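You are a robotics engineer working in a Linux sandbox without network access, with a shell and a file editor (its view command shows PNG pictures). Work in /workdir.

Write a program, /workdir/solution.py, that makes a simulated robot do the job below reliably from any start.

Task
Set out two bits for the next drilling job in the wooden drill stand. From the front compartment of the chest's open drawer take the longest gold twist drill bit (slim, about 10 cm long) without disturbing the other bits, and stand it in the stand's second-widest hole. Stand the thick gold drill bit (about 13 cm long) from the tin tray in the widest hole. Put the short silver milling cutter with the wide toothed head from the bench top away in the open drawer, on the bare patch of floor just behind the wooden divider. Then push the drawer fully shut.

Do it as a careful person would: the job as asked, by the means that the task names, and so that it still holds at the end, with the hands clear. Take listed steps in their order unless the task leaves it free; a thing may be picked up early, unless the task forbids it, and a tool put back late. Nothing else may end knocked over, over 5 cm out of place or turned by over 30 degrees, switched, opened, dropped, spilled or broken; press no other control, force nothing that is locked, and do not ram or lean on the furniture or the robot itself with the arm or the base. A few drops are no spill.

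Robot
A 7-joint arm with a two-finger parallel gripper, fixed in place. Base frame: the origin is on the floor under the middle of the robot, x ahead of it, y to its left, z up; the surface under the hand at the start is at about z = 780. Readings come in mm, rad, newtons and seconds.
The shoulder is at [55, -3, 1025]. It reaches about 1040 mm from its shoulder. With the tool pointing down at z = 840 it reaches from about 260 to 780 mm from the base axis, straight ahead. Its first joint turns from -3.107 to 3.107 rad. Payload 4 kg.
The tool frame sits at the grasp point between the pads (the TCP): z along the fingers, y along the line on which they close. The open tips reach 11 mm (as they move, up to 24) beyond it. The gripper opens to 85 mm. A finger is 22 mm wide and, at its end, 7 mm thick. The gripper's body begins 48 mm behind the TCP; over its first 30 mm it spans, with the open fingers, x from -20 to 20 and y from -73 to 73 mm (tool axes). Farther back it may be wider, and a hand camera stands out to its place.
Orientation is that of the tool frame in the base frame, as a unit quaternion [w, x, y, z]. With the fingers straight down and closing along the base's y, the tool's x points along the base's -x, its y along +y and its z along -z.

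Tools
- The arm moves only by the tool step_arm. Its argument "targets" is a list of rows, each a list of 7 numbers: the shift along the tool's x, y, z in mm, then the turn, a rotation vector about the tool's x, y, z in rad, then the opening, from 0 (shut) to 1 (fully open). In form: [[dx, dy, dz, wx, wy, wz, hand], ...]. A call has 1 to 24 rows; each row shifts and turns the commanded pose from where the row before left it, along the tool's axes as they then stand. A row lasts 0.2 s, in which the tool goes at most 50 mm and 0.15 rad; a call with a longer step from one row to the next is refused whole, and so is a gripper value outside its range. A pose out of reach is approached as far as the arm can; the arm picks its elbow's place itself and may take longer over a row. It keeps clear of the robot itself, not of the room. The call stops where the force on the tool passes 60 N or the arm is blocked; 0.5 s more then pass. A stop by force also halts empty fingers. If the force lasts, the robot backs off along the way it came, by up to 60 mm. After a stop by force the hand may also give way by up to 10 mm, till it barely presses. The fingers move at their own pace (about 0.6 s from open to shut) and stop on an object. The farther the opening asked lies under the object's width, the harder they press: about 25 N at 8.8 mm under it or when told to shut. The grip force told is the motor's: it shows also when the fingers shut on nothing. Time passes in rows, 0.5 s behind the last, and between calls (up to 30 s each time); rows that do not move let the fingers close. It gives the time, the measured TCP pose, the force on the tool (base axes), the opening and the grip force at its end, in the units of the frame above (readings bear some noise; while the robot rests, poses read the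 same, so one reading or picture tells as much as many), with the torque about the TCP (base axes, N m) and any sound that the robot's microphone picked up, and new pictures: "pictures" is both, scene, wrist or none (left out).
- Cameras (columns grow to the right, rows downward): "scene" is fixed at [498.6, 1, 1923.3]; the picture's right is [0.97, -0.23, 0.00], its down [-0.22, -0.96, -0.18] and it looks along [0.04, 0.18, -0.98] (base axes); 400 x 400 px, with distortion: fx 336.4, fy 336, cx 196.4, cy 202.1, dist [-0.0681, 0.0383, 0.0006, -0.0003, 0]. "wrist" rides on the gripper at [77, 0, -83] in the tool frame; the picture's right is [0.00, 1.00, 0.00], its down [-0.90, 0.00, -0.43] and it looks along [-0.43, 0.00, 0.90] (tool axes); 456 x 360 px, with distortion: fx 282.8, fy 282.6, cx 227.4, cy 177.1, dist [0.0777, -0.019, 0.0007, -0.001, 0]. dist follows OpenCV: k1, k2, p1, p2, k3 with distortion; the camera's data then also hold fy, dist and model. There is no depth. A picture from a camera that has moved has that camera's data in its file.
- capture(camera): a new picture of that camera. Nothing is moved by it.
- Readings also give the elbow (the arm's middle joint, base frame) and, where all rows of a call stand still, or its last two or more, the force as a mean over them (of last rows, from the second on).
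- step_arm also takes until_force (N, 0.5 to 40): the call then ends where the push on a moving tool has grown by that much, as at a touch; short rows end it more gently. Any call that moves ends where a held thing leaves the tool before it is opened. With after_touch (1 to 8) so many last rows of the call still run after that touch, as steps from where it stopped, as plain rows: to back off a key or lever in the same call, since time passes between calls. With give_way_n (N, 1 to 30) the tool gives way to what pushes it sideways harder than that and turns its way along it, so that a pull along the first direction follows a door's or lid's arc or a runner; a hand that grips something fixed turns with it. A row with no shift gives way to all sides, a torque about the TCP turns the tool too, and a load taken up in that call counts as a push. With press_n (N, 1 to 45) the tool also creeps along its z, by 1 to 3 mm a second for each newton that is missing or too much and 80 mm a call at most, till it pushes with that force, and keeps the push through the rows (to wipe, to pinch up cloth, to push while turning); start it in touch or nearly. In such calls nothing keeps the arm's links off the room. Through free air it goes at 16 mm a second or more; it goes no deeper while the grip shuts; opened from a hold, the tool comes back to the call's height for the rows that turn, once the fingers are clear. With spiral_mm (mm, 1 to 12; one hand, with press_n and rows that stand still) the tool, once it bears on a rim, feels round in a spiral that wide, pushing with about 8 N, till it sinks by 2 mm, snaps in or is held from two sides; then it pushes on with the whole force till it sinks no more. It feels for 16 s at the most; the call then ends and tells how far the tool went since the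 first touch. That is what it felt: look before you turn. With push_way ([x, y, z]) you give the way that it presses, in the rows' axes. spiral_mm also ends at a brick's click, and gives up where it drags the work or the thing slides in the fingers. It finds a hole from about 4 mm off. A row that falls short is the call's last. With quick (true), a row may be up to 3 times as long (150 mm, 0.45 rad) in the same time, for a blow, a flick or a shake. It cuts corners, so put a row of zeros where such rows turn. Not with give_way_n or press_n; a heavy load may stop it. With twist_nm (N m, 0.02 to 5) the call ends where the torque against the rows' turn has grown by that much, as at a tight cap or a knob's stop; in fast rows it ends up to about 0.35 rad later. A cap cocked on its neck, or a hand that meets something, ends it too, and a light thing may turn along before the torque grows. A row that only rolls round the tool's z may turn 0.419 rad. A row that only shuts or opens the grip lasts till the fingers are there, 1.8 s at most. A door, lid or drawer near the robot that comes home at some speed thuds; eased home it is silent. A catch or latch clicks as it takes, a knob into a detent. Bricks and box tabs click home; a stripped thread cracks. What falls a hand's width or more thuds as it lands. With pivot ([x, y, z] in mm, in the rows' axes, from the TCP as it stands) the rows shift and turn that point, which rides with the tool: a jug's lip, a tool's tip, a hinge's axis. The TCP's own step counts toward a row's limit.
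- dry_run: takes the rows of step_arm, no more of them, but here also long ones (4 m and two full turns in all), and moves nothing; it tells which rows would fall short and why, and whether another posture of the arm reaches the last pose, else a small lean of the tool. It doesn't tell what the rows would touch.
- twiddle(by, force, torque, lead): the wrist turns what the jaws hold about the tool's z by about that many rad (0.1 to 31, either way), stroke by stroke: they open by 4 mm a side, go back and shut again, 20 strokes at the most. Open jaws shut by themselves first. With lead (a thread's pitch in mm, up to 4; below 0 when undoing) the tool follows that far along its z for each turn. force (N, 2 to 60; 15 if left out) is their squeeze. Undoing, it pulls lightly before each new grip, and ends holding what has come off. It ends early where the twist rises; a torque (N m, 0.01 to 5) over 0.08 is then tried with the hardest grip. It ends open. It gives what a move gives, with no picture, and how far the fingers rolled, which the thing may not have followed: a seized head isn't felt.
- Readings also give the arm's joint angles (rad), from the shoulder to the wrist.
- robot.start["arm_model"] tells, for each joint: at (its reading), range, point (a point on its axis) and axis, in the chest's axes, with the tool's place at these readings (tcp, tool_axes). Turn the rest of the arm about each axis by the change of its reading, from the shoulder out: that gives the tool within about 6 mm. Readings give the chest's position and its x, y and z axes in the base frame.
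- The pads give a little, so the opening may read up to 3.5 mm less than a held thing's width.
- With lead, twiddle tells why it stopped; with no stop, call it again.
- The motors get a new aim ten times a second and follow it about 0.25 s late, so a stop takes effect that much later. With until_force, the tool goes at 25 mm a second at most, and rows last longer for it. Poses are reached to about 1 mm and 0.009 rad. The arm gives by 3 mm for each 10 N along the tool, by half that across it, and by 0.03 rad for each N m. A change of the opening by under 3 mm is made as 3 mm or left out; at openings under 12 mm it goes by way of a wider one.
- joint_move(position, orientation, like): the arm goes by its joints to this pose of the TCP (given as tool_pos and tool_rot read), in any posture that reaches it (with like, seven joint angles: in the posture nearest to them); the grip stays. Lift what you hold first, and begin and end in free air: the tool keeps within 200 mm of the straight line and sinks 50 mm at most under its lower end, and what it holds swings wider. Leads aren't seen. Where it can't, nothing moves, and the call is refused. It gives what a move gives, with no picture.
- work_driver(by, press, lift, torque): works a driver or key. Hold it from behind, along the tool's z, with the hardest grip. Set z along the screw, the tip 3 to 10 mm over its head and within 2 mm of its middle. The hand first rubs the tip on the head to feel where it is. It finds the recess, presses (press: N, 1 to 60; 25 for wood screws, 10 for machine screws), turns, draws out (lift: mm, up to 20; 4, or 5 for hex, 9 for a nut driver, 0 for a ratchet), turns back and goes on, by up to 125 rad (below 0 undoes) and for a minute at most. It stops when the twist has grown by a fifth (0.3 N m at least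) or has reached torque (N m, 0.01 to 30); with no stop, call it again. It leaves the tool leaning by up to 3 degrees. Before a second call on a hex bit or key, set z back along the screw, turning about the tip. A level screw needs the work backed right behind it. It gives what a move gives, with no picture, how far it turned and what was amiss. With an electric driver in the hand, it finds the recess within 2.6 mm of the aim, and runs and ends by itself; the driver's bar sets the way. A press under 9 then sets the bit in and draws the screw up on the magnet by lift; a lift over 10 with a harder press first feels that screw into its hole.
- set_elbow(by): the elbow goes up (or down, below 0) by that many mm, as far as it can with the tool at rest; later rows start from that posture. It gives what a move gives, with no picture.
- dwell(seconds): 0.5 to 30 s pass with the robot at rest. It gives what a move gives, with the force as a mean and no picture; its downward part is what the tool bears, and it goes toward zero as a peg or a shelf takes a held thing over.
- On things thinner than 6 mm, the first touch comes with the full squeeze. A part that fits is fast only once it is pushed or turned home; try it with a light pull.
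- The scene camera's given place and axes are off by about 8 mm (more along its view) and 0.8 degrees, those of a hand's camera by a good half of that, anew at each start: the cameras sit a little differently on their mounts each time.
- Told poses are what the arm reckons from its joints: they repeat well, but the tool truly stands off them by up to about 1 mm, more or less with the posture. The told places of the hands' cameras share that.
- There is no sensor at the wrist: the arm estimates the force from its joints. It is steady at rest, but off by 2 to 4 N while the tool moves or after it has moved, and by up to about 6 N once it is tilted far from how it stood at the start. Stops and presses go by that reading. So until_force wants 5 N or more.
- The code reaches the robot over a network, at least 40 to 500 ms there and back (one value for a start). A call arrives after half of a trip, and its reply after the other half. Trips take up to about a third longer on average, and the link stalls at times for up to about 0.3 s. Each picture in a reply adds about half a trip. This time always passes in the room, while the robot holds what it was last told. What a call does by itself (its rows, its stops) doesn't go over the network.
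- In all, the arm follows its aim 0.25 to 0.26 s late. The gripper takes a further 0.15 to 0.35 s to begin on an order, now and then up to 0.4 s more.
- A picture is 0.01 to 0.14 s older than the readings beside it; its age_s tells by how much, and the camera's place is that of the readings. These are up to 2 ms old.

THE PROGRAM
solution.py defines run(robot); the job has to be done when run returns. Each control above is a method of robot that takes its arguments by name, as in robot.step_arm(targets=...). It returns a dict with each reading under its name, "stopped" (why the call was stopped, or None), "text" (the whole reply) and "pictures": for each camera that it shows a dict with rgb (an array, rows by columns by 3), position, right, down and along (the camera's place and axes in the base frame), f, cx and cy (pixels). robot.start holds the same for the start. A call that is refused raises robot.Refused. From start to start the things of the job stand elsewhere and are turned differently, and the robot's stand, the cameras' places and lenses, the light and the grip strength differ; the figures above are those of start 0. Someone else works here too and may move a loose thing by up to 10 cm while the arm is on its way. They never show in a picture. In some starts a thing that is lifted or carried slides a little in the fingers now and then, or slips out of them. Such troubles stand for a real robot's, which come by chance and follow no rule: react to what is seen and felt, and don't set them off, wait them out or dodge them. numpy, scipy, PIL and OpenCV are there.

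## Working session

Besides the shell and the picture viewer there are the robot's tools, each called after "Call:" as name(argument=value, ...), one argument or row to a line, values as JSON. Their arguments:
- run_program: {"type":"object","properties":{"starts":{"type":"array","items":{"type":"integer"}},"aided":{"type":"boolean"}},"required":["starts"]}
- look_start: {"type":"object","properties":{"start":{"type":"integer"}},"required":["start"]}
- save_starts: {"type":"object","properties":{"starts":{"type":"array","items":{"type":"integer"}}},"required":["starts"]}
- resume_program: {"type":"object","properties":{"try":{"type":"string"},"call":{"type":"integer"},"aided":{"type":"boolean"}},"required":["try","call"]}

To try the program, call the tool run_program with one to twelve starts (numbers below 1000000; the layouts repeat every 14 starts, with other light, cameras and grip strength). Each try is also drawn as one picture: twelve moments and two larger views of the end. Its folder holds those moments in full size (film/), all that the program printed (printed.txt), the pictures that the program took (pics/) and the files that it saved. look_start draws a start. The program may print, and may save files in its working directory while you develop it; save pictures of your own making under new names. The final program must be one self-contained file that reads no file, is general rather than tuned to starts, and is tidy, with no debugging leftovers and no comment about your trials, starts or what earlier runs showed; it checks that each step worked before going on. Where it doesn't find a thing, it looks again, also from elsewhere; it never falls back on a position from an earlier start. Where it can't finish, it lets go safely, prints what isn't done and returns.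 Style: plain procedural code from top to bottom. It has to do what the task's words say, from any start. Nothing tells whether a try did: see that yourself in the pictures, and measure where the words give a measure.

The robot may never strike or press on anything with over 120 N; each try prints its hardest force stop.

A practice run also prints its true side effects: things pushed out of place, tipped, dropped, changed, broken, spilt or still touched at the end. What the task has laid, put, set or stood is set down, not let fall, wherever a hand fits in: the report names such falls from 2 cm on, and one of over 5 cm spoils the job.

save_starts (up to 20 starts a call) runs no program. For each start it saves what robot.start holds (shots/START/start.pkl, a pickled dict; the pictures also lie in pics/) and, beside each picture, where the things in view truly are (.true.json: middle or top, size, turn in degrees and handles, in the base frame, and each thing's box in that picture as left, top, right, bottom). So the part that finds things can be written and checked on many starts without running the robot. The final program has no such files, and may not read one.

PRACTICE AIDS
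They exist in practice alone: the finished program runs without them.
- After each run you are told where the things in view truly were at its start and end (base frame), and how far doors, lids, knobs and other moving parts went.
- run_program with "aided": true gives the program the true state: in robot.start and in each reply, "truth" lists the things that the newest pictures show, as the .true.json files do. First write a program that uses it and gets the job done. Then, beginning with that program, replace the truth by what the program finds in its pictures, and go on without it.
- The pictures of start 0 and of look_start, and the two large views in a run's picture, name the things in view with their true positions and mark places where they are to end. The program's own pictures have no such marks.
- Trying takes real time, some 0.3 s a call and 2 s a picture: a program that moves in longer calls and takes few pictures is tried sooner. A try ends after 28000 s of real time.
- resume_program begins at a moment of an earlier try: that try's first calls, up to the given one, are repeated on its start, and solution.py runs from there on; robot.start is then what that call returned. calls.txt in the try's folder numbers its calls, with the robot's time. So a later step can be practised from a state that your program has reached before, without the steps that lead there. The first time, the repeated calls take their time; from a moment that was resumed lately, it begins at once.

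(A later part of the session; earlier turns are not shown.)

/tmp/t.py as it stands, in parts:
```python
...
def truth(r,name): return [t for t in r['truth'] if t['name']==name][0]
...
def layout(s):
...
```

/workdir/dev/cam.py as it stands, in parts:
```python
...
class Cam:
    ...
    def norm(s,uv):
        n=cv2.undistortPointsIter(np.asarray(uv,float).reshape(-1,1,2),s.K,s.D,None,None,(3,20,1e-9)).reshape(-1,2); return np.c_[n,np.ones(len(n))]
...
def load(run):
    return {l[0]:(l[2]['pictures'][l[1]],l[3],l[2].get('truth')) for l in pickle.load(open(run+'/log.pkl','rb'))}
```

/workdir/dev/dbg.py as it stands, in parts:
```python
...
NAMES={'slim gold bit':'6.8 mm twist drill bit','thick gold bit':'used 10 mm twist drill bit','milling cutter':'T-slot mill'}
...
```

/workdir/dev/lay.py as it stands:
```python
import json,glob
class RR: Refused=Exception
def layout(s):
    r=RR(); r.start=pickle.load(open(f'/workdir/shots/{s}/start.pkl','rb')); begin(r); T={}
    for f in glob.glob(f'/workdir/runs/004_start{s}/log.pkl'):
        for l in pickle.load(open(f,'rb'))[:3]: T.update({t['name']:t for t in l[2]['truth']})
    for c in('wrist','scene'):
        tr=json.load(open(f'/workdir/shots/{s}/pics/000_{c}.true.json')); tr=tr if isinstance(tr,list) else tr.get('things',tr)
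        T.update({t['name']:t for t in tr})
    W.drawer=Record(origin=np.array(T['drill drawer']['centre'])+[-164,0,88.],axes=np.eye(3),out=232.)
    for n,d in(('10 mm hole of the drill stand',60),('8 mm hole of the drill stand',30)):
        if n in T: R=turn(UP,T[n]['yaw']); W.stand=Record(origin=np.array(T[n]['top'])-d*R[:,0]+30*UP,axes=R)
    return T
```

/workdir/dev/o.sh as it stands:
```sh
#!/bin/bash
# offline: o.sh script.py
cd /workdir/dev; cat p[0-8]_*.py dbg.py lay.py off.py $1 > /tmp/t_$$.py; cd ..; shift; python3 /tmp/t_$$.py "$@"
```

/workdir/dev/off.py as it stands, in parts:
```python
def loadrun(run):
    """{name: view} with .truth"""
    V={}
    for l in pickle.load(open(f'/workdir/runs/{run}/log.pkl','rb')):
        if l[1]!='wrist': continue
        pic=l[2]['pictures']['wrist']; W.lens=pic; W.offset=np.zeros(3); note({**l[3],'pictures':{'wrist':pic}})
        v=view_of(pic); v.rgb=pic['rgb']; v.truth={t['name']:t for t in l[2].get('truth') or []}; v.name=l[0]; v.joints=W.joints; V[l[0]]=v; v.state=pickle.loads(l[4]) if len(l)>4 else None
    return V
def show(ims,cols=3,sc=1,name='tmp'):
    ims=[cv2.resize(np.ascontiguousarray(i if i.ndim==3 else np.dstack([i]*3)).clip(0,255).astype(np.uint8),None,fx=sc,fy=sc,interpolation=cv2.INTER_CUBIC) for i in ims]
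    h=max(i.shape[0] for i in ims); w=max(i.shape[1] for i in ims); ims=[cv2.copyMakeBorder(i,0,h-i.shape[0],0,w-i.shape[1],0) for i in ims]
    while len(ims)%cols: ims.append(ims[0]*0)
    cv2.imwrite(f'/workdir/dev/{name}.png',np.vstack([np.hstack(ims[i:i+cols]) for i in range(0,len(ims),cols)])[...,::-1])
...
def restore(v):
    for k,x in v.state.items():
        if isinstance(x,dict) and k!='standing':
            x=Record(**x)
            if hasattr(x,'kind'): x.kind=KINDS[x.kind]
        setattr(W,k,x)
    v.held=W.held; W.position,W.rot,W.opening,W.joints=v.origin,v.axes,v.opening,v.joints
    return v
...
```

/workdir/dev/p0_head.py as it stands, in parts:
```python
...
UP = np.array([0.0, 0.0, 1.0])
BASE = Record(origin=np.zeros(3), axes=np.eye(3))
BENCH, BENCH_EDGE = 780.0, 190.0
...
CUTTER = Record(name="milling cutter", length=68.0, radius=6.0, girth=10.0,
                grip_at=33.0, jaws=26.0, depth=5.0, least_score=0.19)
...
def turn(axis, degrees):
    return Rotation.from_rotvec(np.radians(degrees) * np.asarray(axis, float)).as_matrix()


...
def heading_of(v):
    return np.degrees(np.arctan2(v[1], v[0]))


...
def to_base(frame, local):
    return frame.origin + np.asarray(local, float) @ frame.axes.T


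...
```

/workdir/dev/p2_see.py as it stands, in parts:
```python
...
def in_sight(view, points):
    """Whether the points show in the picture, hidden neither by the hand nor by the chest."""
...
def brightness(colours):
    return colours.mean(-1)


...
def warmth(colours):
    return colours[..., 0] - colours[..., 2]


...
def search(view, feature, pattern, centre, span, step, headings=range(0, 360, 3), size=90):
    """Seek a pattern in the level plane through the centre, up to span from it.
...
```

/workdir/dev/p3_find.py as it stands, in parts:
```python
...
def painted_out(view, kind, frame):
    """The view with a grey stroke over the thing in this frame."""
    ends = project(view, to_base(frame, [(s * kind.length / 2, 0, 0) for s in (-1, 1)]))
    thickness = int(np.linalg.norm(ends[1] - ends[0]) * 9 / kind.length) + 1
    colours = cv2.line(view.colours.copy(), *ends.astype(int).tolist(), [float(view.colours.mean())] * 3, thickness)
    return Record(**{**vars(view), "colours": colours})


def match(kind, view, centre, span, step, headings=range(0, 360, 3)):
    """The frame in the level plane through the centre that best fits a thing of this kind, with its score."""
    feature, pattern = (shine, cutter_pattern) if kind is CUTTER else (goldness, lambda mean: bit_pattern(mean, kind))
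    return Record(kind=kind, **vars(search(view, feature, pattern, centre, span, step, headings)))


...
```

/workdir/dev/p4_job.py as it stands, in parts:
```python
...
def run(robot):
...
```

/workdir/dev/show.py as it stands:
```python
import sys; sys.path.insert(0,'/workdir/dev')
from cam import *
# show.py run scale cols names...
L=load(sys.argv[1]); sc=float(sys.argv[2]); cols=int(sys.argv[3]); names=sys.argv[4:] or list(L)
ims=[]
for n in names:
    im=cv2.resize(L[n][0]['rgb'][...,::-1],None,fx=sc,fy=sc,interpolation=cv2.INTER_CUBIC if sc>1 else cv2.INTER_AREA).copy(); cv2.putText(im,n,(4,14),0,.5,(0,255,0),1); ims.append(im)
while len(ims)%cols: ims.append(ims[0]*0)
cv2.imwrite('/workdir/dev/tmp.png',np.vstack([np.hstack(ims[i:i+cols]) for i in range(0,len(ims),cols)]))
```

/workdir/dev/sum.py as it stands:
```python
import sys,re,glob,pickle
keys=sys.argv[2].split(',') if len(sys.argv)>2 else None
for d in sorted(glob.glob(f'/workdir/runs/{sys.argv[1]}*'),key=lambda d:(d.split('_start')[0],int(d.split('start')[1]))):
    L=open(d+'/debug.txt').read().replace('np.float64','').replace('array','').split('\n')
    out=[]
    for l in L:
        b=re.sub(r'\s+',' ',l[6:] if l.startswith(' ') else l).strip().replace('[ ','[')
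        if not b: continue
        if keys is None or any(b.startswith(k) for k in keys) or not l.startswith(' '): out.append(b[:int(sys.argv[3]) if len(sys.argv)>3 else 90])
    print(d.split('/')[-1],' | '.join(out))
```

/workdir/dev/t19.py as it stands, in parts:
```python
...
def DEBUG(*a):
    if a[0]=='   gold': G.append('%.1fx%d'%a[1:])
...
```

Call:
run_program(
  starts=[8,100,101,102,103,104,105,106,107,108],
  aided=true,
)

```text
start 8: the program ran to its end; ended at 298 s after 122 calls; force stops 0; side effects: none; picture: runs/030_start8/film.png
truly, at the start (base frame, mm): 6.8 mm twist drill bit middle [606.0, 211.0, 1015.0], turned -42.0 degrees; 8 mm hole of the drill stand top [418.0, 384.0, 790.0], turned -150.0 degrees; used 10 mm twist drill bit middle [634.0, -162.0, 789.0], turned -84.0 degrees; 10 mm hole of the drill stand top [392.0, 369.0, 790.0], turned -150.0 degrees; T-slot mill middle [422.0, 94.0, 788.0], turned 25.0 degrees; drill drawer middle [689.0, 150.0, 1051.0], slid to 232.0 (shut 0.0, open 285.0); 3 mm twist drill bit middle [594.0, 145.0, 1009.0], turned 11.0 degrees; 9 mm twist drill bit middle [623.0, 239.0, 1015.0], turned -22.0 degrees; 3.5 mm twist drill bit middle [616.0, 215.0, 1007.0], turned 10.0 degrees; 3.5 mm twist drill bit middle [616.0, 199.0, 1007.0], turned 11.0 degrees; 5.5 mm twist drill bit middle [618.0, 234.0, 1008.0], turned 9.0 degrees; 5 mm twist drill bit middle [617.0, 257.0, 1007.0], turned 1.0 degrees; 5.5 mm twist drill bit middle [620.0, 228.0, 1008.0], turned 9.0 degrees; 5.5 mm twist drill bit middle [619.0, 250.0, 1008.0], turned 4.0 degrees; 3.5 mm twist drill bit middle [620.0, 219.0, 1007.0], turned 9.0 degrees; 4.5 mm twist drill bit middle [618.0, 266.0, 1007.0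], turned 1.0 degrees
truly, at the end (base frame, mm): 6.8 mm twist drill bit middle [422.0, 390.0, 837.0], turned 66.0 degrees; 8 mm hole of the drill stand top [421.0, 389.0, 790.0], turned -151.0 degrees; used 10 mm twist drill bit middle [395.0, 374.0, 856.0], turned -154.0 degrees; 10 mm hole of the drill stand top [395.0, 374.0, 790.0], turned -151.0 degrees; drill drawer middle [921.0, 150.0, 1051.0], slid to 0.0 (shut 0.0, open 285.0); hand tool drawer middle [921.0, 150.0, 1198.0], slid to 0.0 (shut 0.0, open 285.0); ear defenders middle [950.0, 150.0, 1346.0], turned -75.0 degrees; odds and ends drawer middle [919.0, 150.0, 874.0], slid to 0.0 (shut 0.0, open 285.0); centre punch middle [650.0, 20.0, 785.0], turned -22.0 degrees; left eye shield middle [804.0, -223.0, 995.0], turned to -0.0 degrees (shut 0.0, open 95.0); digital caliper middle [670.0, 445.0, 784.0], turned -90.0 degrees
truly, parts that move: drill drawer slides from 0 (shut) to 285 (open) mm: 232 at the start, -0 to 232 on the way, 0 at the end; caliper slider slides from 0 (shut) to 140 (open) mm: 0 at the start, 0 to 0 on the way, 0 at the end; left eye shield turns from 0 (shut) to 95 (open) degrees: -0 at the start, -0 to -0 on the way, -0 at the end; left tool rest slides from 0 (shut) to 14 (open) mm: 0 at the start, 0 to 0 on the way, 0 at the end; left tool rest knob turns from 0 (shut) to 90 (open) degrees: 0 at the start, 0 to 0 on the way, 0 at the end; 3-8 mm drill case lid turns from 0 (shut) to 150 (open) degrees: -0 at the start, -0 to -0 on the way, -0 at the end; hand tool drawer slides from 0 (shut) to 285 (open) mm: 0 at the start, 0 to 0 on the way, 0 at the end; odds and ends drawer slides from 0 (shut) to 285 (open) mm: 0 at the start, 0 to 0 on the way, 0 at the end
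Done.

start 100: the program ran to its end; ended at 253 s after 125 calls; force stops 0; side effects: none; picture: runs/030_start100/film.png
truly, at the start (base frame, mm): 6.8 mm twist drill bit middle [556.0, 261.0, 1015.0], turned -42.0 degrees; 8 mm hole of the drill stand top [355.0, 482.0, 790.0], turned 128.0 degrees; used 10 mm twist drill bit middle [584.0, -112.0, 789.0], turned -84.0 degrees; 10 mm hole of the drill stand top [336.0, 505.0, 790.0], turned 128.0 degrees; T-slot mill middle [412.0, 131.0, 788.0], turned 137.0 degrees; drill drawer middle [639.0, 200.0, 1051.0], slid to 232.0 (shut 0.0, open 285.0); 5 mm twist drill bit middle [391.0, 434.0, 833.0], turned 75.0 degrees
truly, at the end (base frame, mm): 6.8 mm twist drill bit middle [355.0, 487.0, 837.0], turned -178.0 degrees; 8 mm hole of the drill stand top [356.0, 487.0, 790.0], turned 126.0 degrees; used 10 mm twist drill bit middle [339.0, 511.0, 856.0], turned 129.0 degrees; 10 mm hole of the drill stand top [339.0, 511.0, 790.0], turned 126.0 degrees; drill drawer middle [871.0, 200.0, 1051.0], slid to 0.0 (shut 0.0, open 285.0); hand tool drawer middle [871.0, 200.0, 1198.0], slid to 0.0 (shut 0.0, open 285.0); ear defenders middle [900.0, 200.0, 1346.0], turned -75.0 degrees; odds and ends drawer middle [869.0, 200.0, 874.0], slid to 0.0 (shut 0.0, open 285.0); centre punch middle [600.0, 70.0, 785.0], turned -22.0 degrees; left eye shield middle [754.0, -173.0, 995.0], turned to -0.0 degrees (shut 0.0, open 95.0); digital caliper middle [620.0, 495.0, 784.0], turned -90.0 degrees
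truly, parts that move: drill drawer slides from 0 (shut) to 285 (open) mm: 232 at the start, -0 to 232 on the way, 0 at the end; caliper slider slides from 0 (shut) to 140 (open) mm: 0 at the start, 0 to 0 on the way, 0 at the end; left eye shield turns from 0 (shut) to 95 (open) degrees: -0 at the start, -0 to -0 on the way, -0 at the end; left tool rest slides from 0 (shut) to 14 (open) mm: 0 at the start, 0 to 0 on the way, 0 at the end; left tool rest knob turns from 0 (shut) to 90 (open) degrees: 0 at the start, 0 to 0 on the way, 0 at the end; parts scale tare button slides from 0 (shut) to 2 (open) mm: -0 at the start, -0 to -0 on the way, -0 at the end; 3-7 mm drill case lid turns from 0 (shut) to 150 (open) degrees: -0 at the start, -0 to -0 on the way, -0 at the end; hand tool drawer slides from 0 (shut) to 285 (open) mm: 0 at the start, 0 to 0 on the way, 0 at the end
Done.

start 101: the program ran to its end; ended at 272 s after 130 calls; force stops 0; side effects: none; picture: runs/030_start101/film.png
truly, at the start (base frame, mm): 8 mm hole of the drill stand top [380.0, 470.0, 790.0], turned -90.0 degrees; used 10 mm twist drill bit middle [584.0, -62.0, 789.0], turned -84.0 degrees; 10 mm hole of the drill stand top [380.0, 440.0, 790.0], turned -90.0 degrees; T-slot mill middle [395.0, 179.0, 788.0], turned 60.0 degrees; drill drawer back compartment top [672.0, 222.0, 1005.0], turned -90.0 degrees; drill drawer middle [639.0, 250.0, 1051.0], slid to 232.0 (shut 0.0, open 285.0); stub drill bit middle [560.0, 212.0, 1013.0], turned 7.0 degrees; corner rounding mill middle [568.0, 259.0, 1012.0], turned 11.0 degrees; spotting drill middle [567.0, 187.0, 1009.0], turned -1.0 degrees; end mill middle [580.0, 275.0, 1010.0], turned 10.0 degrees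; centre drill middle [586.0, 196.0, 1008.0], turned 2.0 degrees; thread tap middle [592.0, 165.0, 1007.0], turned 9.0 degrees; countersink middle [600.0, 175.0, 1007.0], turned 8.0 degrees; wooden tube middle [618.0, 228.0, 1016.0], turned 34.0 degrees; centre drill middle [599.0, 150.0, 1007.0], turned 5.0 degrees; countersink middle [598.0, 138.0, 1008.0], turned -1.0 degrees
truly, at the end (base frame, mm): 6.8 mm twist drill bit middle [383.0, 471.0, 837.0], turned -17.0 degrees; 8 mm hole of the drill stand top [381.0, 472.0, 790.0], turned -90.0 degrees; used 10 mm twist drill bit middle [381.0, 442.0, 856.0], turned -85.0 degrees; 10 mm hole of the drill stand top [381.0, 442.0, 790.0], turned -90.0 degrees; drill drawer middle [871.0, 250.0, 1051.0], slid to 0.0 (shut 0.0, open 285.0); hand tool drawer middle [871.0, 250.0, 1198.0], slid to 0.0 (shut 0.0, open 285.0); ear defenders middle [900.0, 250.0, 1346.0], turned -75.0 degrees; odds and ends drawer middle [869.0, 250.0, 874.0], slid to 0.0 (shut 0.0, open 285.0); centre punch middle [600.0, 120.0, 785.0], turned -22.0 degrees; left eye shield middle [754.0, -123.0, 995.0], turned to -0.0 degrees (shut 0.0, open 95.0); digital caliper middle [619.0, 545.0, 784.0], turned -90.0 degrees
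truly, parts that move: drill drawer slides from 0 (shut) to 285 (open) mm: 232 at the start, -0 to 232 on the way, 0 at the end; caliper slider slides from 0 (shut) to 140 (open) mm: 0 at the start, 0 to 0 on the way, 0 at the end; left eye shield turns from 0 (shut) to 95 (open) degrees: -0 at the start, -0 to -0 on the way, -0 at the end; left tool rest slides from 0 (shut) to 14 (open) mm: 0 at the start, 0 to 0 on the way, 0 at the end; grinder switch turns from -7 (shut) to 7 (open) degrees: -7 at the start, -7 to -7 on the way, -7 at the end; hand tool drawer slides from 0 (shut) to 285 (open) mm: 0 at the start, 0 to 0 on the way, 0 at the end; odds and ends drawer slides from 0 (shut) to 285 (open) mm: 0 at the start, 0 to 0 on the way, 0 at the end
Done.

start 102: the program ran to its end; ended at 347 s after 162 calls; force stops 0; side effects: none; picture: runs/030_start102/film.png
truly, at the start (base frame, mm): 6.8 mm twist drill bit middle [556.0, 261.0, 1015.0], turned -42.0 degrees; 8 mm hole of the drill stand top [351.0, 463.0, 790.0], turned 173.0 degrees; used 10 mm twist drill bit middle [584.0, -112.0, 789.0], turned -84.0 degrees; 10 mm hole of the drill stand top [321.0, 467.0, 790.0], turned 173.0 degrees; T-slot mill middle [417.0, 162.0, 788.0], turned -113.0 degrees; drill drawer middle [639.0, 200.0, 1051.0], slid to 232.0 (shut 0.0, open 285.0); 4.5 mm twist drill bit middle [568.0, 316.0, 1007.0], turned 1.0 degrees; 9 mm twist drill bit middle [573.0, 289.0, 1015.0], turned -22.0 degrees; 5.5 mm twist drill bit middle [569.0, 300.0, 1008.0], turned 4.0 degrees; 5.5 mm twist drill bit middle [568.0, 284.0, 1008.0], turned 9.0 degrees; 5.5 mm twist drill bit middle [570.0, 278.0, 1008.0], turned 9.0 degrees; 3.5 mm twist drill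 bit middle [566.0, 265.0, 1007.0], turned 10.0 degrees; end mill middle [580.0, 225.0, 1010.0], turned 10.0 degrees; centre drill middle [597.0, 260.0, 1010.0], turned 11.0 degrees; 5 mm twist drill bit middle [411.0, 456.0, 833.0], turned 121.0 degrees; 4 mm twist drill bit middle [441.0, 453.0, 827.0], turned -8.0 degrees
truly, at the end (base frame, mm): 6.8 mm twist drill bit middle [355.0, 469.0, 837.0], turned -10.0 degrees; 8 mm hole of the drill stand top [353.0, 470.0, 790.0], turned 171.0 degrees; used 10 mm twist drill bit middle [324.0, 475.0, 856.0], turned 170.0 degrees; 10 mm hole of the drill stand top [324.0, 475.0, 790.0], turned 171.0 degrees; drill drawer middle [871.0, 200.0, 1051.0], slid to 0.0 (shut 0.0, open 285.0); hand tool drawer middle [871.0, 200.0, 1198.0], slid to 0.0 (shut 0.0, open 285.0); ear defenders middle [900.0, 200.0, 1346.0], turned -75.0 degrees; odds and ends drawer middle [869.0, 200.0, 874.0], slid to 0.0 (shut 0.0, open 285.0); centre punch middle [600.0, 70.0, 785.0], turned -22.0 degrees; left eye shield middle [754.0, -173.0, 995.0], turned to -0.0 degrees (shut 0.0, open 95.0); digital caliper middle [620.0, 495.0, 784.0], turned -90.0 degrees
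truly, parts that move: drill drawer slides from 0 (shut) to 285 (open) mm: 232 at the start, -0 to 232 on the way, 0 at the end; caliper slider slides from 0 (shut) to 140 (open) mm: 0 at the start, 0 to 0 on the way, 0 at the end; 3-8 mm drill case lid turns from 0 (shut) to 150 (open) degrees: -0 at the start, -0 to -0 on the way, -0 at the end; left eye shield turns from 0 (shut) to 95 (open) degrees: -0 at the start, -0 to -0 on the way, -0 at the end; left tool rest slides from 0 (shut) to 14 (open) mm: 0 at the start, 0 to 0 on the way, 0 at the end; left tool rest knob turns from 0 (shut) to 90 (open) degrees: 0 at the start, 0 to 0 on the way, 0 at the end; grinder switch turns from -7 (shut) to 7 (open) degrees: -7 at the start, -7 to -7 on the way, -7 at the end; parts scale tare button slides from 0 (shut) to 2 (open) mm: -0 at the start, -0 to -0 on the way, -0 at the end
Trying again: the milling cutter has been moved.
Trying again: the arm has no room there.
Trying again: the milling cutter is not where it seemed to be.
Done.

start 103: the program ran to its end; ended at 262 s after 125 calls; force stops 0; side effects: none; picture: runs/030_start103/film.png
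truly, at the start (base frame, mm): 8 mm hole of the drill stand top [367.0, 515.0, 790.0], turned 167.0 degrees; used 10 mm twist drill bit middle [584.0, -62.0, 789.0], turned -84.0 degrees; 10 mm hole of the drill stand top [338.0, 521.0, 790.0], turned 167.0 degrees; T-slot mill middle [355.0, 193.0, 788.0], turned -115.0 degrees; drill drawer back compartment top [672.0, 222.0, 1005.0], turned -90.0 degrees; drill drawer middle [639.0, 250.0, 1051.0], slid to 232.0 (shut 0.0, open 285.0); countersink middle [598.0, 137.0, 1008.0], turned -1.0 degrees; centre drill middle [599.0, 150.0, 1007.0], turned 5.0 degrees; thread tap middle [592.0, 165.0, 1007.0], turned 9.0 degrees; spotting drill middle [567.0, 187.0, 1009.0], turned -1.0 degrees; wooden cap middle [618.0, 162.0, 1017.0], turned 34.0 degrees; countersink middle [600.0, 175.0, 1007.0], turned 7.0 degrees; stub drill bit middle [560.0, 212.0, 1013.0], turned 7.0 degrees; centre drill middle [586.0, 196.0, 1008.0], turned 2.0 degrees; left eye shield middle [754.0, -123.0, 995.0], turned to -0.0 degrees (shut 0.0, open 95.0); used 6.5 mm twist drill bit middle [522.0, -50.0, 787.0], turned -88.0 degrees
truly, at the end (base frame, mm): 6.8 mm twist drill bit middle [366.0, 518.0, 837.0], turned 169.0 degrees; 8 mm hole of the drill stand top [368.0, 517.0, 790.0], turned 166.0 degrees; used 10 mm twist drill bit middle [339.0, 525.0, 856.0], turned 166.0 degrees; 10 mm hole of the drill stand top [339.0, 525.0, 790.0], turned 166.0 degrees; drill drawer middle [871.0, 250.0, 1051.0], slid to 0.0 (shut 0.0, open 285.0); hand tool drawer middle [871.0, 250.0, 1198.0], slid to 0.0 (shut 0.0, open 285.0); ear defenders middle [900.0, 250.0, 1346.0], turned -75.0 degrees; odds and ends drawer middle [869.0, 250.0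, 874.0], slid to 0.0 (shut 0.0, open 285.0); centre punch middle [600.0, 120.0, 785.0], turned -22.0 degrees; left eye shield middle [754.0, -123.0, 995.0], turned to -0.0 degrees (shut 0.0, open 95.0); digital caliper middle [620.0, 545.0, 784.0], turned -90.0 degrees
truly, parts that move: drill drawer slides from 0 (shut) to 285 (open) mm: 232 at the start, -0 to 232 on the way, 0 at the end; left eye shield turns from 0 (shut) to 95 (open) degrees: -0 at the start, -0 to -0 on the way, -0 at the end; caliper slider slides from 0 (shut) to 140 (open) mm: 0 at the start, 0 to 0 on the way, 0 at the end; parts scale tare button slides from 0 (shut) to 2 (open) mm: -0 at the start, -0 to -0 on the way, -0 at the end; left tool rest slides from 0 (shut) to 14 (open) mm: 0 at the start, 0 to 0 on the way, 0 at the end; left tool rest knob turns from 0 (shut) to 90 (open) degrees: 0 at the start, 0 to 0 on the way, 0 at the end; hand tool drawer slides from 0 (shut) to 285 (open) mm: 0 at the start, 0 to 0 on the way, 0 at the end; odds and ends drawer slides from 0 (shut) to 285 (open) mm: 0 at the start, 0 to 0 on the way, 0 at the end
Done.

start 104: the program ran to its end; ended at 260 s after 120 calls; force stops 0; side effects: none; picture: runs/030_start104/film.png
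truly, at the start (base frame, mm): 6.8 mm twist drill bit middle [556.0, 211.0, 1015.0], turned -42.0 degrees; 8 mm hole of the drill stand top [360.0, 418.0, 790.0], turned 169.0 degrees; used 10 mm twist drill bit middle [584.0, -162.0, 789.0], turned -84.0 degrees; 10 mm hole of the drill stand top [330.0, 423.0, 790.0], turned 169.0 degrees; T-slot mill middle [409.0, 100.0, 788.0], turned 100.0 degrees; drill drawer back compartment top [672.0, 122.0, 1005.0], turned -90.0 degrees; drill drawer middle [639.0, 150.0, 1051.0], slid to 232.0 (shut 0.0, open 285.0); steel dowel pin middle [543.0, 34.0, 1008.0], turned -3.0 degrees; spotting drill middle [548.0, 76.0, 1009.0], turned 4.0 degrees; centre finder middle [547.0, 41.0, 1007.0], turned -7.0 degrees; thread tap middle [556.0, 46.0, 1010.0], turned -4.0 degrees; stub drill bit middle [560.0, 112.0, 1013.0], turned 7.0 degrees; end mill middle [562.0, 65.0, 1007.0], turned 8.0 degrees; spotting drill middle [567.0, 87.0, 1009.0], turned -1.0 degrees; 4 mm twist drill bit middle [557.0, 136.0, 1010.0], turned 22.0 degrees; transfer punch middle [571.0, 101.0, 1006.0], turned -171.0 degrees
truly, at the end (base frame, mm): 8 mm hole of the drill stand top [362.0, 423.0, 790.0], turned 166.0 degrees; used 10 mm twist drill bit middle [332.0, 430.0, 856.0], turned 170.0 degrees; 10 mm hole of the drill stand top [332.0, 430.0, 790.0], turned 166.0 degrees; drill drawer middle [871.0, 150.0, 1051.0], slid to 0.0 (shut 0.0, open 285.0); hand tool drawer middle [871.0, 150.0, 1198.0], slid to 0.0 (shut 0.0, open 285.0); ear defenders middle [900.0, 150.0, 1346.0], turned -75.0 degrees; odds and ends drawer middle [869.0, 150.0, 874.0], slid to 0.0 (shut 0.0, open 285.0); centre punch middle [600.0, 20.0, 785.0], turned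 -22.0 degrees; left eye shield middle [754.0, -223.0, 995.0], turned to -0.0 degrees (shut 0.0, open 95.0); digital caliper middle [620.0, 445.0, 784.0], turned -90.0 degrees
truly, parts that move: drill drawer slides from 0 (shut) to 285 (open) mm: 232 at the start, -0 to 232 on the way, 0 at the end; caliper slider slides from 0 (shut) to 140 (open) mm: 0 at the start, 0 to 0 on the way, 0 at the end; left eye shield turns from 0 (shut) to 95 (open) degrees: -0 at the start, -0 to -0 on the way, -0 at the end; left tool rest slides from 0 (shut) to 14 (open) mm: 0 at the start, 0 to 0 on the way, 0 at the end; left tool rest knob turns from 0 (shut) to 90 (open) degrees: 0 at the start, 0 to 0 on the way, 0 at the end; hand tool drawer slides from 0 (shut) to 285 (open) mm: 0 at the start, 0 to 0 on the way, 0 at the end; odds and ends drawer slides from 0 (shut) to 285 (open) mm: 0 at the start, 0 to 0 on the way, 0 at the end
Done.

start 105: the program ran to its end; ended at 316 s after 138 calls; force stops 0; side effects: none; picture: runs/030_start105/film.png
truly, at the start (base frame, mm): 6.8 mm twist drill bit middle [556.0, 211.0, 1015.0], turned -42.0 degrees; 8 mm hole of the drill stand top [368.0, 350.0, 790.0], turned -90.0 degrees; used 10 mm twist drill bit middle [584.0, -162.0, 789.0], turned -84.0 degrees; 10 mm hole of the drill stand top [368.0, 320.0, 790.0], turned -90.0 degrees; T-slot mill middle [309.0, 73.0, 788.0], turned 85.0 degrees; drill drawer back compartment top [672.0, 122.0, 1005.0], turned -90.0 degrees; drill drawer middle [639.0, 150.0, 1051.0], slid to 232.0 (shut 0.0, open 285.0); spotting drill middle [567.0, 87.0, 1009.0], turned -1.0 degrees; countersink middle [598.0, 37.0, 1008.0], turned -1.0 degrees; stub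 drill bit middle [560.0, 112.0, 1013.0], turned 7.0 degrees; centre drill middle [599.0, 50.0, 1007.0], turned 5.0 degrees; thread tap middle [592.0, 65.0, 1007.0], turned 9.0 degrees; countersink middle [598.0, 61.0, 1007.0], turned 9.0 degrees; centre drill middle [586.0, 96.0, 1008.0], turned 2.0 degrees; countersink middle [600.0, 75.0, 1007.0], turned 7.0 degrees; wooden cap middle [618.0, 62.0, 1017.0], turned 34.0 degrees
truly, at the end (base frame, mm): 6.8 mm twist drill bit middle [370.0, 354.0, 837.0], turned 94.0 degrees; 8 mm hole of the drill stand top [370.0, 353.0, 790.0], turned -90.0 degrees; used 10 mm twist drill bit middle [370.0, 323.0, 856.0], turned -90.0 degrees; 10 mm hole of the drill stand top [370.0, 323.0, 790.0], turned -90.0 degrees; drill drawer middle [871.0, 150.0, 1051.0], slid to 0.0 (shut 0.0, open 285.0); hand tool drawer middle [871.0, 150.0, 1198.0], slid to 0.0 (shut 0.0, open 285.0); ear defenders middle [900.0, 150.0, 1346.0], turned -75.0 degrees; odds and ends drawer middle [869.0, 150.0, 874.0], slid to 0.0 (shut 0.0, open 285.0); centre punch middle [600.0, 20.0, 785.0], turned -22.0 degrees; left eye shield middle [754.0, -223.0, 995.0], turned to -0.0 degrees (shut 0.0, open 95.0); digital caliper middle [620.0, 445.0, 784.0], turned -90.0 degrees
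truly, parts that move: drill drawer slides from 0 (shut) to 285 (open) mm: 232 at the start, -0 to 232 on the way, 0 at the end; caliper slider slides from 0 (shut) to 140 (open) mm: 0 at the start, 0 to 0 on the way, 0 at the end; left eye shield turns from 0 (shut) to 95 (open) degrees: -0 at the start, -0 to -0 on the way, -0 at the end; left tool rest slides from 0 (shut) to 14 (open) mm: 0 at the start, 0 to 0 on the way, 0 at the end; left tool rest knob turns from 0 (shut) to 90 (open) degrees: 0 at the start, 0 to 0 on the way, 0 at the end; hand tool drawer slides from 0 (shut) to 285 (open) mm: 0 at the start, 0 to 0 on the way, 0 at the end; odds and ends drawer slides from 0 (shut) to 285 (open) mm: 0 at the start, 0 to 0 on the way, 0 at the end
Trying again: the arm did not reach its pose.
Done.

start 106: the program ran to its end; ended at 256 s after 121 calls; force stops 0; side effects: none; picture: runs/030_start106/film.png
truly, at the start (base frame, mm): 6.8 mm twist drill bit middle [606.0, 211.0, 1015.0], turned -42.0 degrees; 8 mm hole of the drill stand top [418.0, 384.0, 790.0], turned -150.0 degrees; used 10 mm twist drill bit middle [634.0, -162.0, 789.0], turned -84.0 degrees; 10 mm hole of the drill stand top [392.0, 369.0, 790.0], turned -150.0 degrees; T-slot mill middle [422.0, 94.0, 788.0], turned 25.0 degrees; drill drawer middle [689.0, 150.0, 1051.0], slid to 232.0 (shut 0.0, open 285.0)
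truly, at the end (base frame, mm): 6.8 mm twist drill bit middle [420.0, 388.0, 837.0], turned 168.0 degrees; 8 mm hole of the drill stand top [421.0, 388.0, 790.0], turned -151.0 degrees; used 10 mm twist drill bit middle [395.0, 373.0, 856.0], turned -154.0 degrees; 10 mm hole of the drill stand top [395.0, 373.0, 790.0], turned -151.0 degrees; drill drawer middle [921.0, 150.0, 1051.0], slid to 0.0 (shut 0.0, open 285.0); hand tool drawer middle [921.0, 150.0, 1198.0], slid to 0.0 (shut 0.0, open 285.0); ear defenders middle [950.0, 150.0, 1346.0], turned -75.0 degrees; odds and ends drawer middle [919.0, 150.0, 874.0], slid to 0.0 (shut 0.0, open 285.0); centre punch middle [650.0, 20.0, 785.0], turned -22.0 degrees; left eye shield middle [804.0, -223.0, 995.0], turned to -0.0 degrees (shut 0.0, open 95.0); digital caliper middle [670.0, 445.0, 784.0], turned -90.0 degrees
truly, parts that move: drill drawer slides from 0 (shut) to 285 (open) mm: 232 at the start, -0 to 232 on the way, 0 at the end; caliper slider slides from 0 (shut) to 140 (open) mm: 0 at the start, 0 to 0 on the way, 0 at the end; left eye shield turns from 0 (shut) to 95 (open) degrees: -0 at the start, -0 to -0 on the way, -0 at the end; left tool rest slides from 0 (shut) to 14 (open) mm: 0 at the start, 0 to 0 on the way, 0 at the end; left tool rest knob turns from 0 (shut) to 90 (open) degrees: 0 at the start, 0 to 0 on the way, 0 at the end; hand tool drawer slides from 0 (shut) to 285 (open) mm: 0 at the start, 0 to 0 on the way, 0 at the end; odds and ends drawer slides from 0 (shut) to 285 (open) mm: 0 at the start, 0 to 0 on the way, 0 at the end
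Done.

start 107: the program ran to its end; ended at 254 s after 123 calls; force stops 0; side effects: none; picture: runs/030_start107/film.png
truly, at the start (base frame, mm): 6.8 mm twist drill bit middle [556.0, 311.0, 1015.0], turned -42.0 degrees; 8 mm hole of the drill stand top [398.0, 528.0, 790.0], turned 73.0 degrees; used 10 mm twist drill bit middle [584.0, -62.0, 789.0], turned -84.0 degrees; 10 mm hole of the drill stand top [407.0, 556.0, 790.0], turned 73.0 degrees; T-slot mill middle [393.0, 190.0, 788.0], turned -23.0 degrees; drill drawer back compartment top [672.0, 222.0, 1005.0], turned -90.0 degrees; drill drawer middle [639.0, 250.0, 1051.0], slid to 232.0 (shut 0.0, open 285.0); 4 mm twist drill bit middle [372.0, 442.0, 827.0], turned -108.0 degrees
truly, at the end (base frame, mm): drill drawer middle [871.0, 250.0, 1051.0], slid to 0.0 (shut 0.0, open 285.0); hand tool drawer middle [871.0, 250.0, 1198.0], slid to 0.0 (shut 0.0, open 285.0); ear defenders middle [900.0, 250.0, 1346.0], turned -75.0 degrees; odds and ends drawer middle [869.0, 250.0, 874.0], slid to 0.0 (shut 0.0, open 285.0); centre punch middle [600.0, 120.0, 785.0], turned -22.0 degrees; left eye shield middle [754.0, -123.0, 995.0], turned to -0.0 degrees (shut 0.0, open 95.0); digital caliper middle [620.0, 545.0, 784.0], turned -90.0 degrees
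truly, parts that move: drill drawer slides from 0 (shut) to 285 (open) mm: 232 at the start, -0 to 232 on the way, 0 at the end; caliper slider slides from 0 (shut) to 140 (open) mm: 0 at the start, 0 to 0 on the way, 0 at the end; left eye shield turns from 0 (shut) to 95 (open) degrees: -0 at the start, -0 to -0 on the way, -0 at the end; left tool rest slides from 0 (shut) to 14 (open) mm: 0 at the start, 0 to 0 on the way, 0 at the end; left tool rest knob turns from 0 (shut) to 90 (open) degrees: 0 at the start, 0 to 0 on the way, 0 at the end; hand tool drawer slides from 0 (shut) to 285 (open) mm: 0 at the start, 0 to 0 on the way, 0 at the end; odds and ends drawer slides from 0 (shut) to 285 (open) mm: 0 at the start, 0 to 0 on the way, 0 at the end
Done.

start 108: the program ran to its end; ended at 294 s after 131 calls; force stops 0; side effects: none; picture: runs/030_start108/film.png
truly, at the start (base frame, mm): 6.8 mm twist drill bit middle [556.0, 161.0, 1015.0], turned -42.0 degrees; 8 mm hole of the drill stand top [380.0, 320.0, 790.0], turned -90.0 degrees; used 10 mm twist drill bit middle [584.0, -212.0, 789.0], turned -84.0 degrees; 10 mm hole of the drill stand top [380.0, 290.0, 790.0], turned -90.0 degrees; T-slot mill middle [348.0, 51.0, 788.0], turned -97.0 degrees; drill drawer middle [639.0, 100.0, 1051.0], slid to 232.0 (shut 0.0, open 285.0); 9 mm twist drill bit middle [573.0, 189.0, 1015.0], turned -22.0 degrees; 5.5 mm twist drill bit middle [569.0, 200.0, 1008.0], turned 4.0 degrees; 5.5 mm twist drill bit middle [570.0, 179.0, 1008.0], turned 9.0 degrees; end mill middle [580.0, 125.0, 1010.0], turned 10.0 degrees; centre drill middle [597.0, 160.0, 1010.0], turned 11.0 degrees; 5 mm twist drill bit middle [380.0, 380.0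, 833.0], turned -142.0 degrees; 4 mm twist drill bit middle [380.0, 410.0, 827.0], turned 89.0 degrees; drill stand middle [380.0, 350.0, 800.0], turned -90.0 degrees
truly, at the end (base frame, mm): 8 mm hole of the drill stand top [380.0, 313.0, 790.0], turned -90.0 degrees; used 10 mm twist drill bit middle [380.0, 283.0, 856.0], turned -95.0 degrees; 10 mm hole of the drill stand top [380.0, 283.0, 790.0], turned -90.0 degrees; drill drawer middle [871.0, 100.0, 1051.0], slid to 0.0 (shut 0.0, open 285.0); hand tool drawer middle [871.0, 100.0, 1198.0], slid to 0.0 (shut 0.0, open 285.0); ear defenders middle [900.0, 100.0, 1346.0], turned -75.0 degrees; odds and ends drawer middle [869.0, 100.0, 874.0], slid to 0.0 (shut 0.0, open 285.0); centre punch middle [600.0, -30.0, 785.0], turned -22.0 degrees; left eye shield middle [754.0, -273.0, 995.0], turned to -0.0 degrees (shut 0.0, open 95.0); digital caliper middle [619.0, 395.0, 784.0], turned -90.0 degrees
truly, parts that move: drill drawer slides from 0 (shut) to 285 (open) mm: 232 at the start, -0 to 232 on the way, 0 at the end; caliper slider slides from 0 (shut) to 140 (open) mm: 0 at the start, 0 to 0 on the way, 0 at the end; left eye shield turns from 0 (shut) to 95 (open) degrees: -0 at the start, -0 to -0 on the way, -0 at the end; left tool rest slides from 0 (shut) to 14 (open) mm: 0 at the start, 0 to 0 on the way, 0 at the end; left tool rest knob turns from 0 (shut) to 90 (open) degrees: 0 at the start, 0 to 0 on the way, 0 at the end; grinder switch turns from -7 (shut) to 7 (open) degrees: -7 at the start, -7 to -7 on the way, -7 at the end; hand tool drawer slides from 0 (shut) to 285 (open) mm: 0 at the start, 0 to 0 on the way, 0 at the end; odds and ends drawer slides from 0 (shut) to 285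 (open) mm: 0 at the start, 0 to 0 on the way, 0 at the end
Done.
```

```bash
cd /workdir; sed -n '/recognise milling/,$p' runs/030_start102/debug.txt | cut -c1-200 | head -40; echo; grep -B4 -A8 "Trying" runs/030_start105/debug.txt | cut -c1-200; python3 dev/sum.py 030 depth,STOP,SOUND 22 | cut -c1-300
```

```text
  190 recognise milling cutter 0.35 [416.46 161.68 788.  ]
  192 plan {'about': 180, 'lean': 0, 'side': -12, 'shift': array([-80.  ,   0.09,   0.  ]), 'unlean': 0, 'cost': np.float64(4.400859917212807)} 20 [0.71 0.04 0.   2.1  0.23 0.9  0.41]
  197 recognise milling cutter 0.21 [415.85 159.78 788.  ]
  201 last look 0.07 [3.04 1.09 0.  ] -2.0
Trying again: the milling cutter has been moved.
  211 recognise milling cutter 0.04 [ 491.64 -284.67  788.  ]
  218 recognise milling cutter 0.09 [417.7  158.71 788.  ]
  226 recognise milling cutter 0.14 [ 496.34 -298.83  788.  ]
  237 recognise milling cutter 0.21 [631.95 571.85 788.  ]
Trying again: the arm has no room there.
  244 recognise milling cutter 0.01 [486.2  738.15 788.  ]
  251 recognise milling cutter 0.06 [501.58 -56.07 788.  ]
  258 recognise milling cutter 0.36 [413.97 166.6  788.  ]
  259 plan {'about': 180, 'lean': 0, 'side': -12, 'shift': array([-80.  ,   0.09,   0.  ]), 'unlean': 0, 'cost': np.float64(4.400859917212807)} 20 [0.73 0.04 0.   2.1  0.23 0.91 0.39]
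  265 recognise milling cutter 0.16 [415.55 159.57 788.  ]
Trying again: the milling cutter is not where it seemed to be.
  270 recognise milling cutter 0.19 [631.33 571.82 788.  ]
  276 recognise milling cutter 0.38 [416.05 161.21 788.  ]
  278 plan {'about': 180, 'lean': 0, 'side': -12, 'shift': array([-80.  ,   0.09,   0.  ]), 'unlean': 0, 'cost': np.float64(4.400859917212807)} 20 [0.72 0.04 0.   2.1  0.23 0.91 0.35]
  282 recognise milling cutter 0.22 [415.33 159.35 788.  ]
  287 last look 0.11 [1.12 2.44 0.  ] 2.0
  287 true [417.0, 162.0, 788.0] -113.0 in found frame [-3.08  0.61  0.  ] -2.0
  290 touched [-1.01  0.8   0.35]
  292 grip [-0.11 -0.2   0.75] 12.0
  296 lay {'about': 180, 'lean': np.float64(0.0), 'side': -21, 'shift': array([-70.  ,   0.08,   0.  ]), 'unlean': 0, 'cost': np.float64(3.850752427561206)} 5 [0.38 0.35 0.   1.01 0.14 1.44 1.19] 89.9
  309 laid [0.03 0.13 0.82]
  319 covered 80
  321 push -15 14.01 [ 1.1  -0.03  0.    1.87  0.77  1.23 -1.6 ]
  336 pushed 217.5 False 211.35 [-13.5  -0.6   0.6] [ 0.98  0.4   0.41  1.66  1.11  0.7  -1.66]
  341 SOUND heard: thud
  345 pushed 248.5 True 231.85 [-3.6  1.1 -0.5] [ 0.98  0.44  0.45  1.65  1.19  0.65 -1.75]
Done.

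  135 grip [0.78 1.14 0.77] 9.9
  152 hold [246.5  45.5] [10.87  1.87 -0.24] [ 0.52 -0.27 -0.34  0.43] 9.99
  152 stand 0.58 [370.32 384.57 820.  ] -89.9 0.93
  152 standing 0 -15.0 8 [ 1.62  0.67  0.    2.27 -1.65 -1.4   0.21]
Trying again: the arm did not reach its pose.
  179 hold [246.5  45.5] [11.19  1.93 -0.21] [ 0.45 -0.23 -0.3   0.37] 9.99
  179 stand 0.56 [370.54 384.61 820.  ] -89.8 0.9
  179 standing 0 -15.0 8 [ 1.61  0.66  0.    2.27 -1.65 -1.4   0.22]
  198 hole [-1.4  -0.06] 5.2 1.0
  200 butt 3.0 2.72
  204 hold [247.5   46.5  306.27] [ 9.56  1.52 -0.02] [ 0.58 -0.7  -0.06 -0.03  0.29] 9.99
  204 hold [247.5   45.05 306.27] [ 9.41  1.61 -0.12] [ 0.41 -0.22 -0.03 -0.17  0.03] 9.99
  208 hole [-0.   0.3] 5.16 1.0
030_start8 depth 0.0 29.93 [3.4 - | depth 0.0 29.99 [4. -2 | Done.
030_start100 depth 0.0 30.08 [1.6 2 | depth 0.0 30.28 [2.5 1 | Done.
030_start101 depth 0.0 30.23 [1.3 - | depth 0.0 29.97 [1.6 - | Done.
030_start102 depth 0.0 30.07 [2.6 3 | depth 0.0 30.06 [2.1 3 | Trying again: the mill | Trying again: the arm  | Trying again: the mill | SOUND heard: thud | Done.
030_start103 depth 0.0 29.93 [-1.5  | depth 0.0 29.96 [-3. - | Done.
030_start104 depth 0.0 30.12 [3.4 - | depth 0.0 29.92 [2.4 1 | Done.
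030_start105 depth 0.0 30.02 [-0.5  | Trying again: the arm  | depth 0.0 30.02 [-1.2  | SOUND heard: thud | Done.
030_start106 depth 0.0 30.19 [1.3 - | depth 0.0 30.41 [1.5 - | Done.
030_start107 depth 0.0 29.98 [0.1 1 | depth 0.0 30.02 [1.5 1 | Done.
030_start108 depth 0.0 29.88 [-3.1  | depth 0.0 30.18 [-3.4  | Done.
```

```bash
cd /workdir && python3 - <<'EOF'
import pickle
L=pickle.load(open('/workdir/runs/030_start102/log.pkl','rb'))
for l in L[22:]:
    print(l[0],l[3]['time'],[t['centre']+[t['yaw']] for t in l[2]['truth'] if t['name']=='T-slot mill'])
import subprocess
subprocess.run(['python3','dev/show.py','runs/030_start102','0.7','4']+[l[0] for l in L[23:35]])
EOF
```

```text
22_stand_bit 183.1 [[417.0, 162.0, 788.0, -113.0]]
23_low_view 189.9 [[417.0, 162.0, 788.0, -113.0]]
24_come_over 197.1 [[417.0, 162.0, 788.0, -113.0]]
25_last_look 201.4 [[417.0, 162.0, 788.0, -113.0]]
26_low_view 210.6 [[417.0, 162.0, 788.0, -113.0]]
27_low_view 217.9 [[417.0, 162.0, 788.0, -113.0]]
28_low_view 226.4 [[417.0, 162.0, 788.0, -113.0]]
29_low_view 236.7 [[417.0, 162.0, 788.0, -113.0]]
30_low_view 244.1 [[417.0, 162.0, 788.0, -113.0]]
31_bench_view 251.4 [[417.0, 162.0, 788.0, -113.0]]
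32_bench_view 257.5 [[417.0, 162.0, 788.0, -113.0]]
33_come_over 265.0 [[417.0, 162.0, 788.0, -113.0]]
34_bench_view 270.4 [[417.0, 162.0, 788.0, -113.0]]
35_low_view 276.0 [[417.0, 162.0, 788.0, -113.0]]
36_come_over 282.5 [[417.0, 162.0, 788.0, -113.0]]
37_last_look 286.9 [[417.0, 162.0, 788.0, -113.0]]
38_drawer_view 319.4 [[670.0, 172.0, 1014.0, -92.0]]
```

View /workdir/dev/tmp.png

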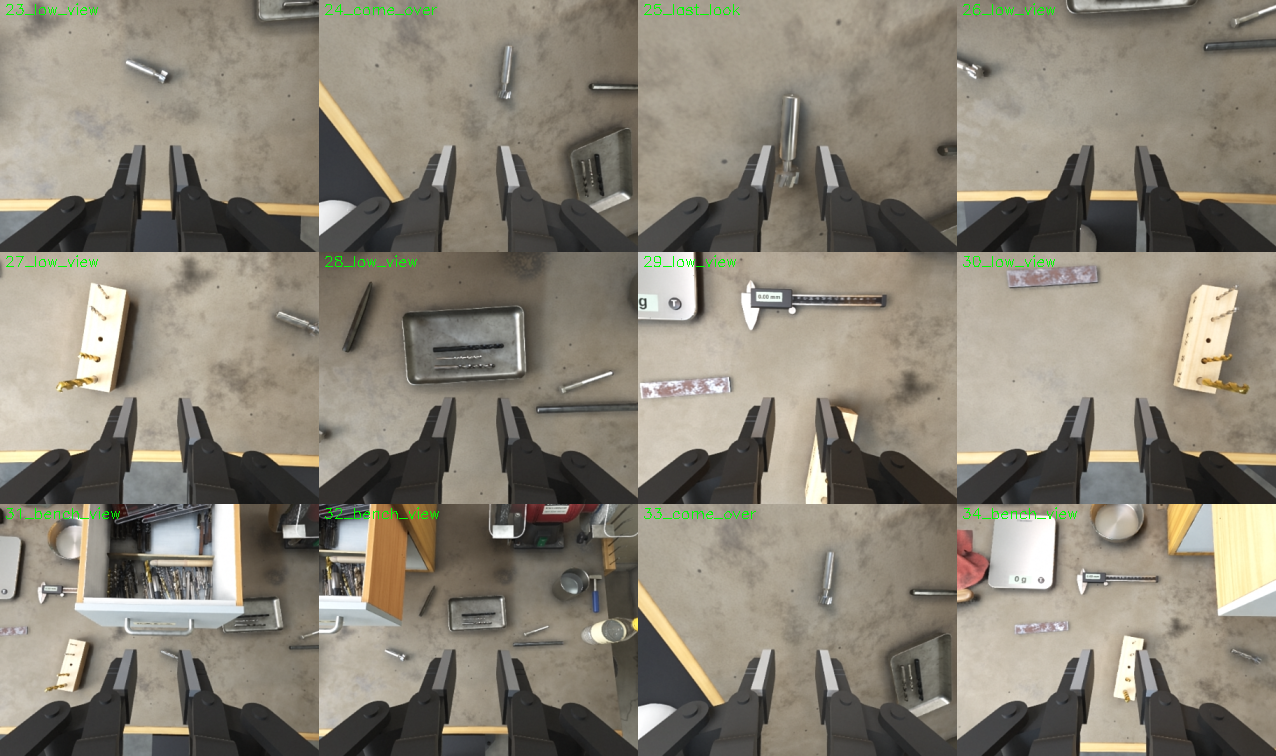

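```bash
cd /workdir/dev && cat > t20.py <<'EOF'
import sys,os
layout(0); DEBUG=lambda *a:None
kind=CUTTER; D=[]
for run in sorted(os.listdir('runs')):
    if not run.startswith(('024','027','029','030')): continue
    V=loadrun(run); restore(list(V.values())[-1]); T={}
    for v in V.values():
        for k,t in v.truth.items(): T.setdefault(k,t)
    c=np.array(T[NAMES[kind.name]]['centre']); f=Record(origin=c,axes=turn(UP,T[NAMES[kind.name]]['yaw']))
    for n,v in V.items():
        if not any(x in n for x in ('bench_view','low_view','come_over','last_look')): continue
        t=v.truth.get(NAMES[kind.name])
        if t and t['centre'][2]>900: continue
        step = 2.0 if v.origin[2] > BENCH + 400 else 1.25 if 'view' in n else 1.0 if 'come' in n else .6
        def keep(label,centre,h):
            g=np.arange(-int(112/step),int(112/step)+1)*step
            D.append((label,run,n,step,h,*top_view(v,Record(origin=centre,axes=BASE.axes),g,g,0.0)))
        if t and np.linalg.norm((v.origin-c)[:2])<(400 if 'view' in n else 130) and (in_sight(v,to_base(f,[(x,y,0) for x in(-38,38) for y in(-10,10)])).all() or 'last' in n): keep(n[3:5],c,heading_of(f.axes[:,0]))
        if 'view' not in n or (n[3]=='b' and not run.startswith('027')): continue
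        w=v
        for dy in (-8,0,8): w=painted_out(w,kind,Record(origin=to_base(f,(0,dy,0)),axes=f.axes))
        for _ in range(3):
            m=match(kind,w,np.array([v.origin[0] + 60, v.origin[1], BENCH + 8]),180*step,step)
            if m.score<0.03: break
            if np.linalg.norm(m.origin-c)>60 and in_sight(v,to_base(m,[(x,y,0) for x in(-36,36) for y in(-10,10)])).all(): keep('false',m.origin,heading_of(m.axes[:,0]))
            w=painted_out(w,kind,m)
pickle.dump(D,open('/tmp/cut.pkl','wb')); print(len(D),sum(d[0]=='false' for d in D))
EOF
time ./o.sh t20.py
cat > t21.py <<'EOF'
import sys
D=pickle.load(open('/tmp/cut.pkl','rb'))
def evaluate(feature,pattern,name):
    global top_view; S={}
    for label,run,n,step,h,col,us in D:
        k=(len(us)-1)//2; size=56; half=int(10/step); border=int(size/step)+1; a=k-half-border; b=k+half+border+1
        top_view=lambda *x:(col[a:b,a:b],us[a:b,a:b])
        r=search(None,lambda c:feature(c,step),pattern,np.zeros(3),10,step,h+np.arange(-9,10,3),size)
        S.setdefault(label,[]).append((r.score,run[4:].replace('start',''),n[:5]))
    print(name,*['%s %s'%(l,' '.join('%.2f'%x[0] for x in sorted(S[l],reverse=l=='false')[:4]))+' (med %.2f) |'%np.median([x[0] for x in S[l]]) for l in ('lo','co','la','false')])
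    return S
def feat(wg,K,wc,sig=1.5):
    def f(c,step):
        g=brightness(c); return wg*g+K*np.abs(g-gaussian_filter(g,sig/ (step if sig>1.6 else 1)))-wc*warmth(c)
    return f
if sys.argv[1]=='a':
  for p in ((1,2,0),(1,2,2),(1,2,4),(.5,2,2),(.5,3,2),(.5,2,2,2.5),(.5,2,2,4),(0,2,2,2.5),(1,3,3,2.5)): evaluate(feat(*p),cutter_pattern,p)
EOF
time ./o.sh t21.py a
```

```text
351 188
(1, 2, 0) lo 0.33 0.33 0.33 0.35 (med 0.41) | co 0.15 0.19 0.20 0.22 (med 0.32) | la 0.07 0.10 0.13 0.17 (med 0.24) | false 0.21 0.19 0.17 0.17 (med 0.06) |
(1, 2, 2) lo 0.33 0.36 0.37 0.37 (med 0.51) | co 0.20 0.26 0.31 0.31 (med 0.41) | la 0.05 0.09 0.14 0.15 (med 0.22) | false 0.20 0.20 0.20 0.18 (med 0.08) |
(1, 2, 4) lo 0.29 0.32 0.34 0.35 (med 0.56) | co 0.20 0.28 0.30 0.31 (med 0.51) | la -0.11 0.02 0.05 0.06 (med 0.22) | false 0.25 0.23 0.22 0.22 (med 0.06) |
(0.5, 2, 2) lo 0.19 0.20 0.23 0.23 (med 0.33) | co 0.14 0.18 0.18 0.19 (med 0.30) | la -0.02 0.03 0.05 0.06 (med 0.16) | false 0.15 0.14 0.13 0.12 (med 0.03) |
(0.5, 3, 2) lo 0.22 0.23 0.25 0.25 (med 0.37) | co 0.18 0.19 0.21 0.24 (med 0.34) | la 0.02 0.05 0.09 0.09 (med 0.19) | false 0.17 0.15 0.15 0.14 (med 0.03) |
(0.5, 2, 2, 2.5) lo 0.20 0.21 0.23 0.26 (med 0.36) | co 0.18 0.19 0.21 0.24 (med 0.30) | la 0.05 0.08 0.14 0.15 (med 0.24) | false 0.16 0.16 0.14 0.13 (med 0.03) |
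(0.5, 2, 2, 4) lo 0.18 0.19 0.21 0.22 (med 0.36) | co 0.18 0.20 0.20 0.22 (med 0.26) | la 0.06 0.11 0.14 0.14 (med 0.23) | false 0.18 0.16 0.15 0.15 (med 0.04) |
(0, 2, 2, 2.5) lo -0.00 0.00 0.01 0.02 (med 0.11) | co -0.01 0.01 0.04 0.06 (med 0.11) | la -0.04 -0.01 0.00 0.00 (med 0.14) | false 0.11 0.09 0.09 0.08 (med -0.01) |
(1, 3, 3, 2.5) lo 0.39 0.39 0.46 0.46 (med 0.63) | co 0.31 0.34 0.37 0.41 (med 0.51) | la 0.10 0.15 0.26 0.27 (med 0.40) | false 0.27 0.27 0.26 0.24 (med 0.07) |
real	4m13.366s
user	4m31.250s
sys	0m8.242s

real	0m8.882s
user	0m8.947s
sys	0m0.114s
```

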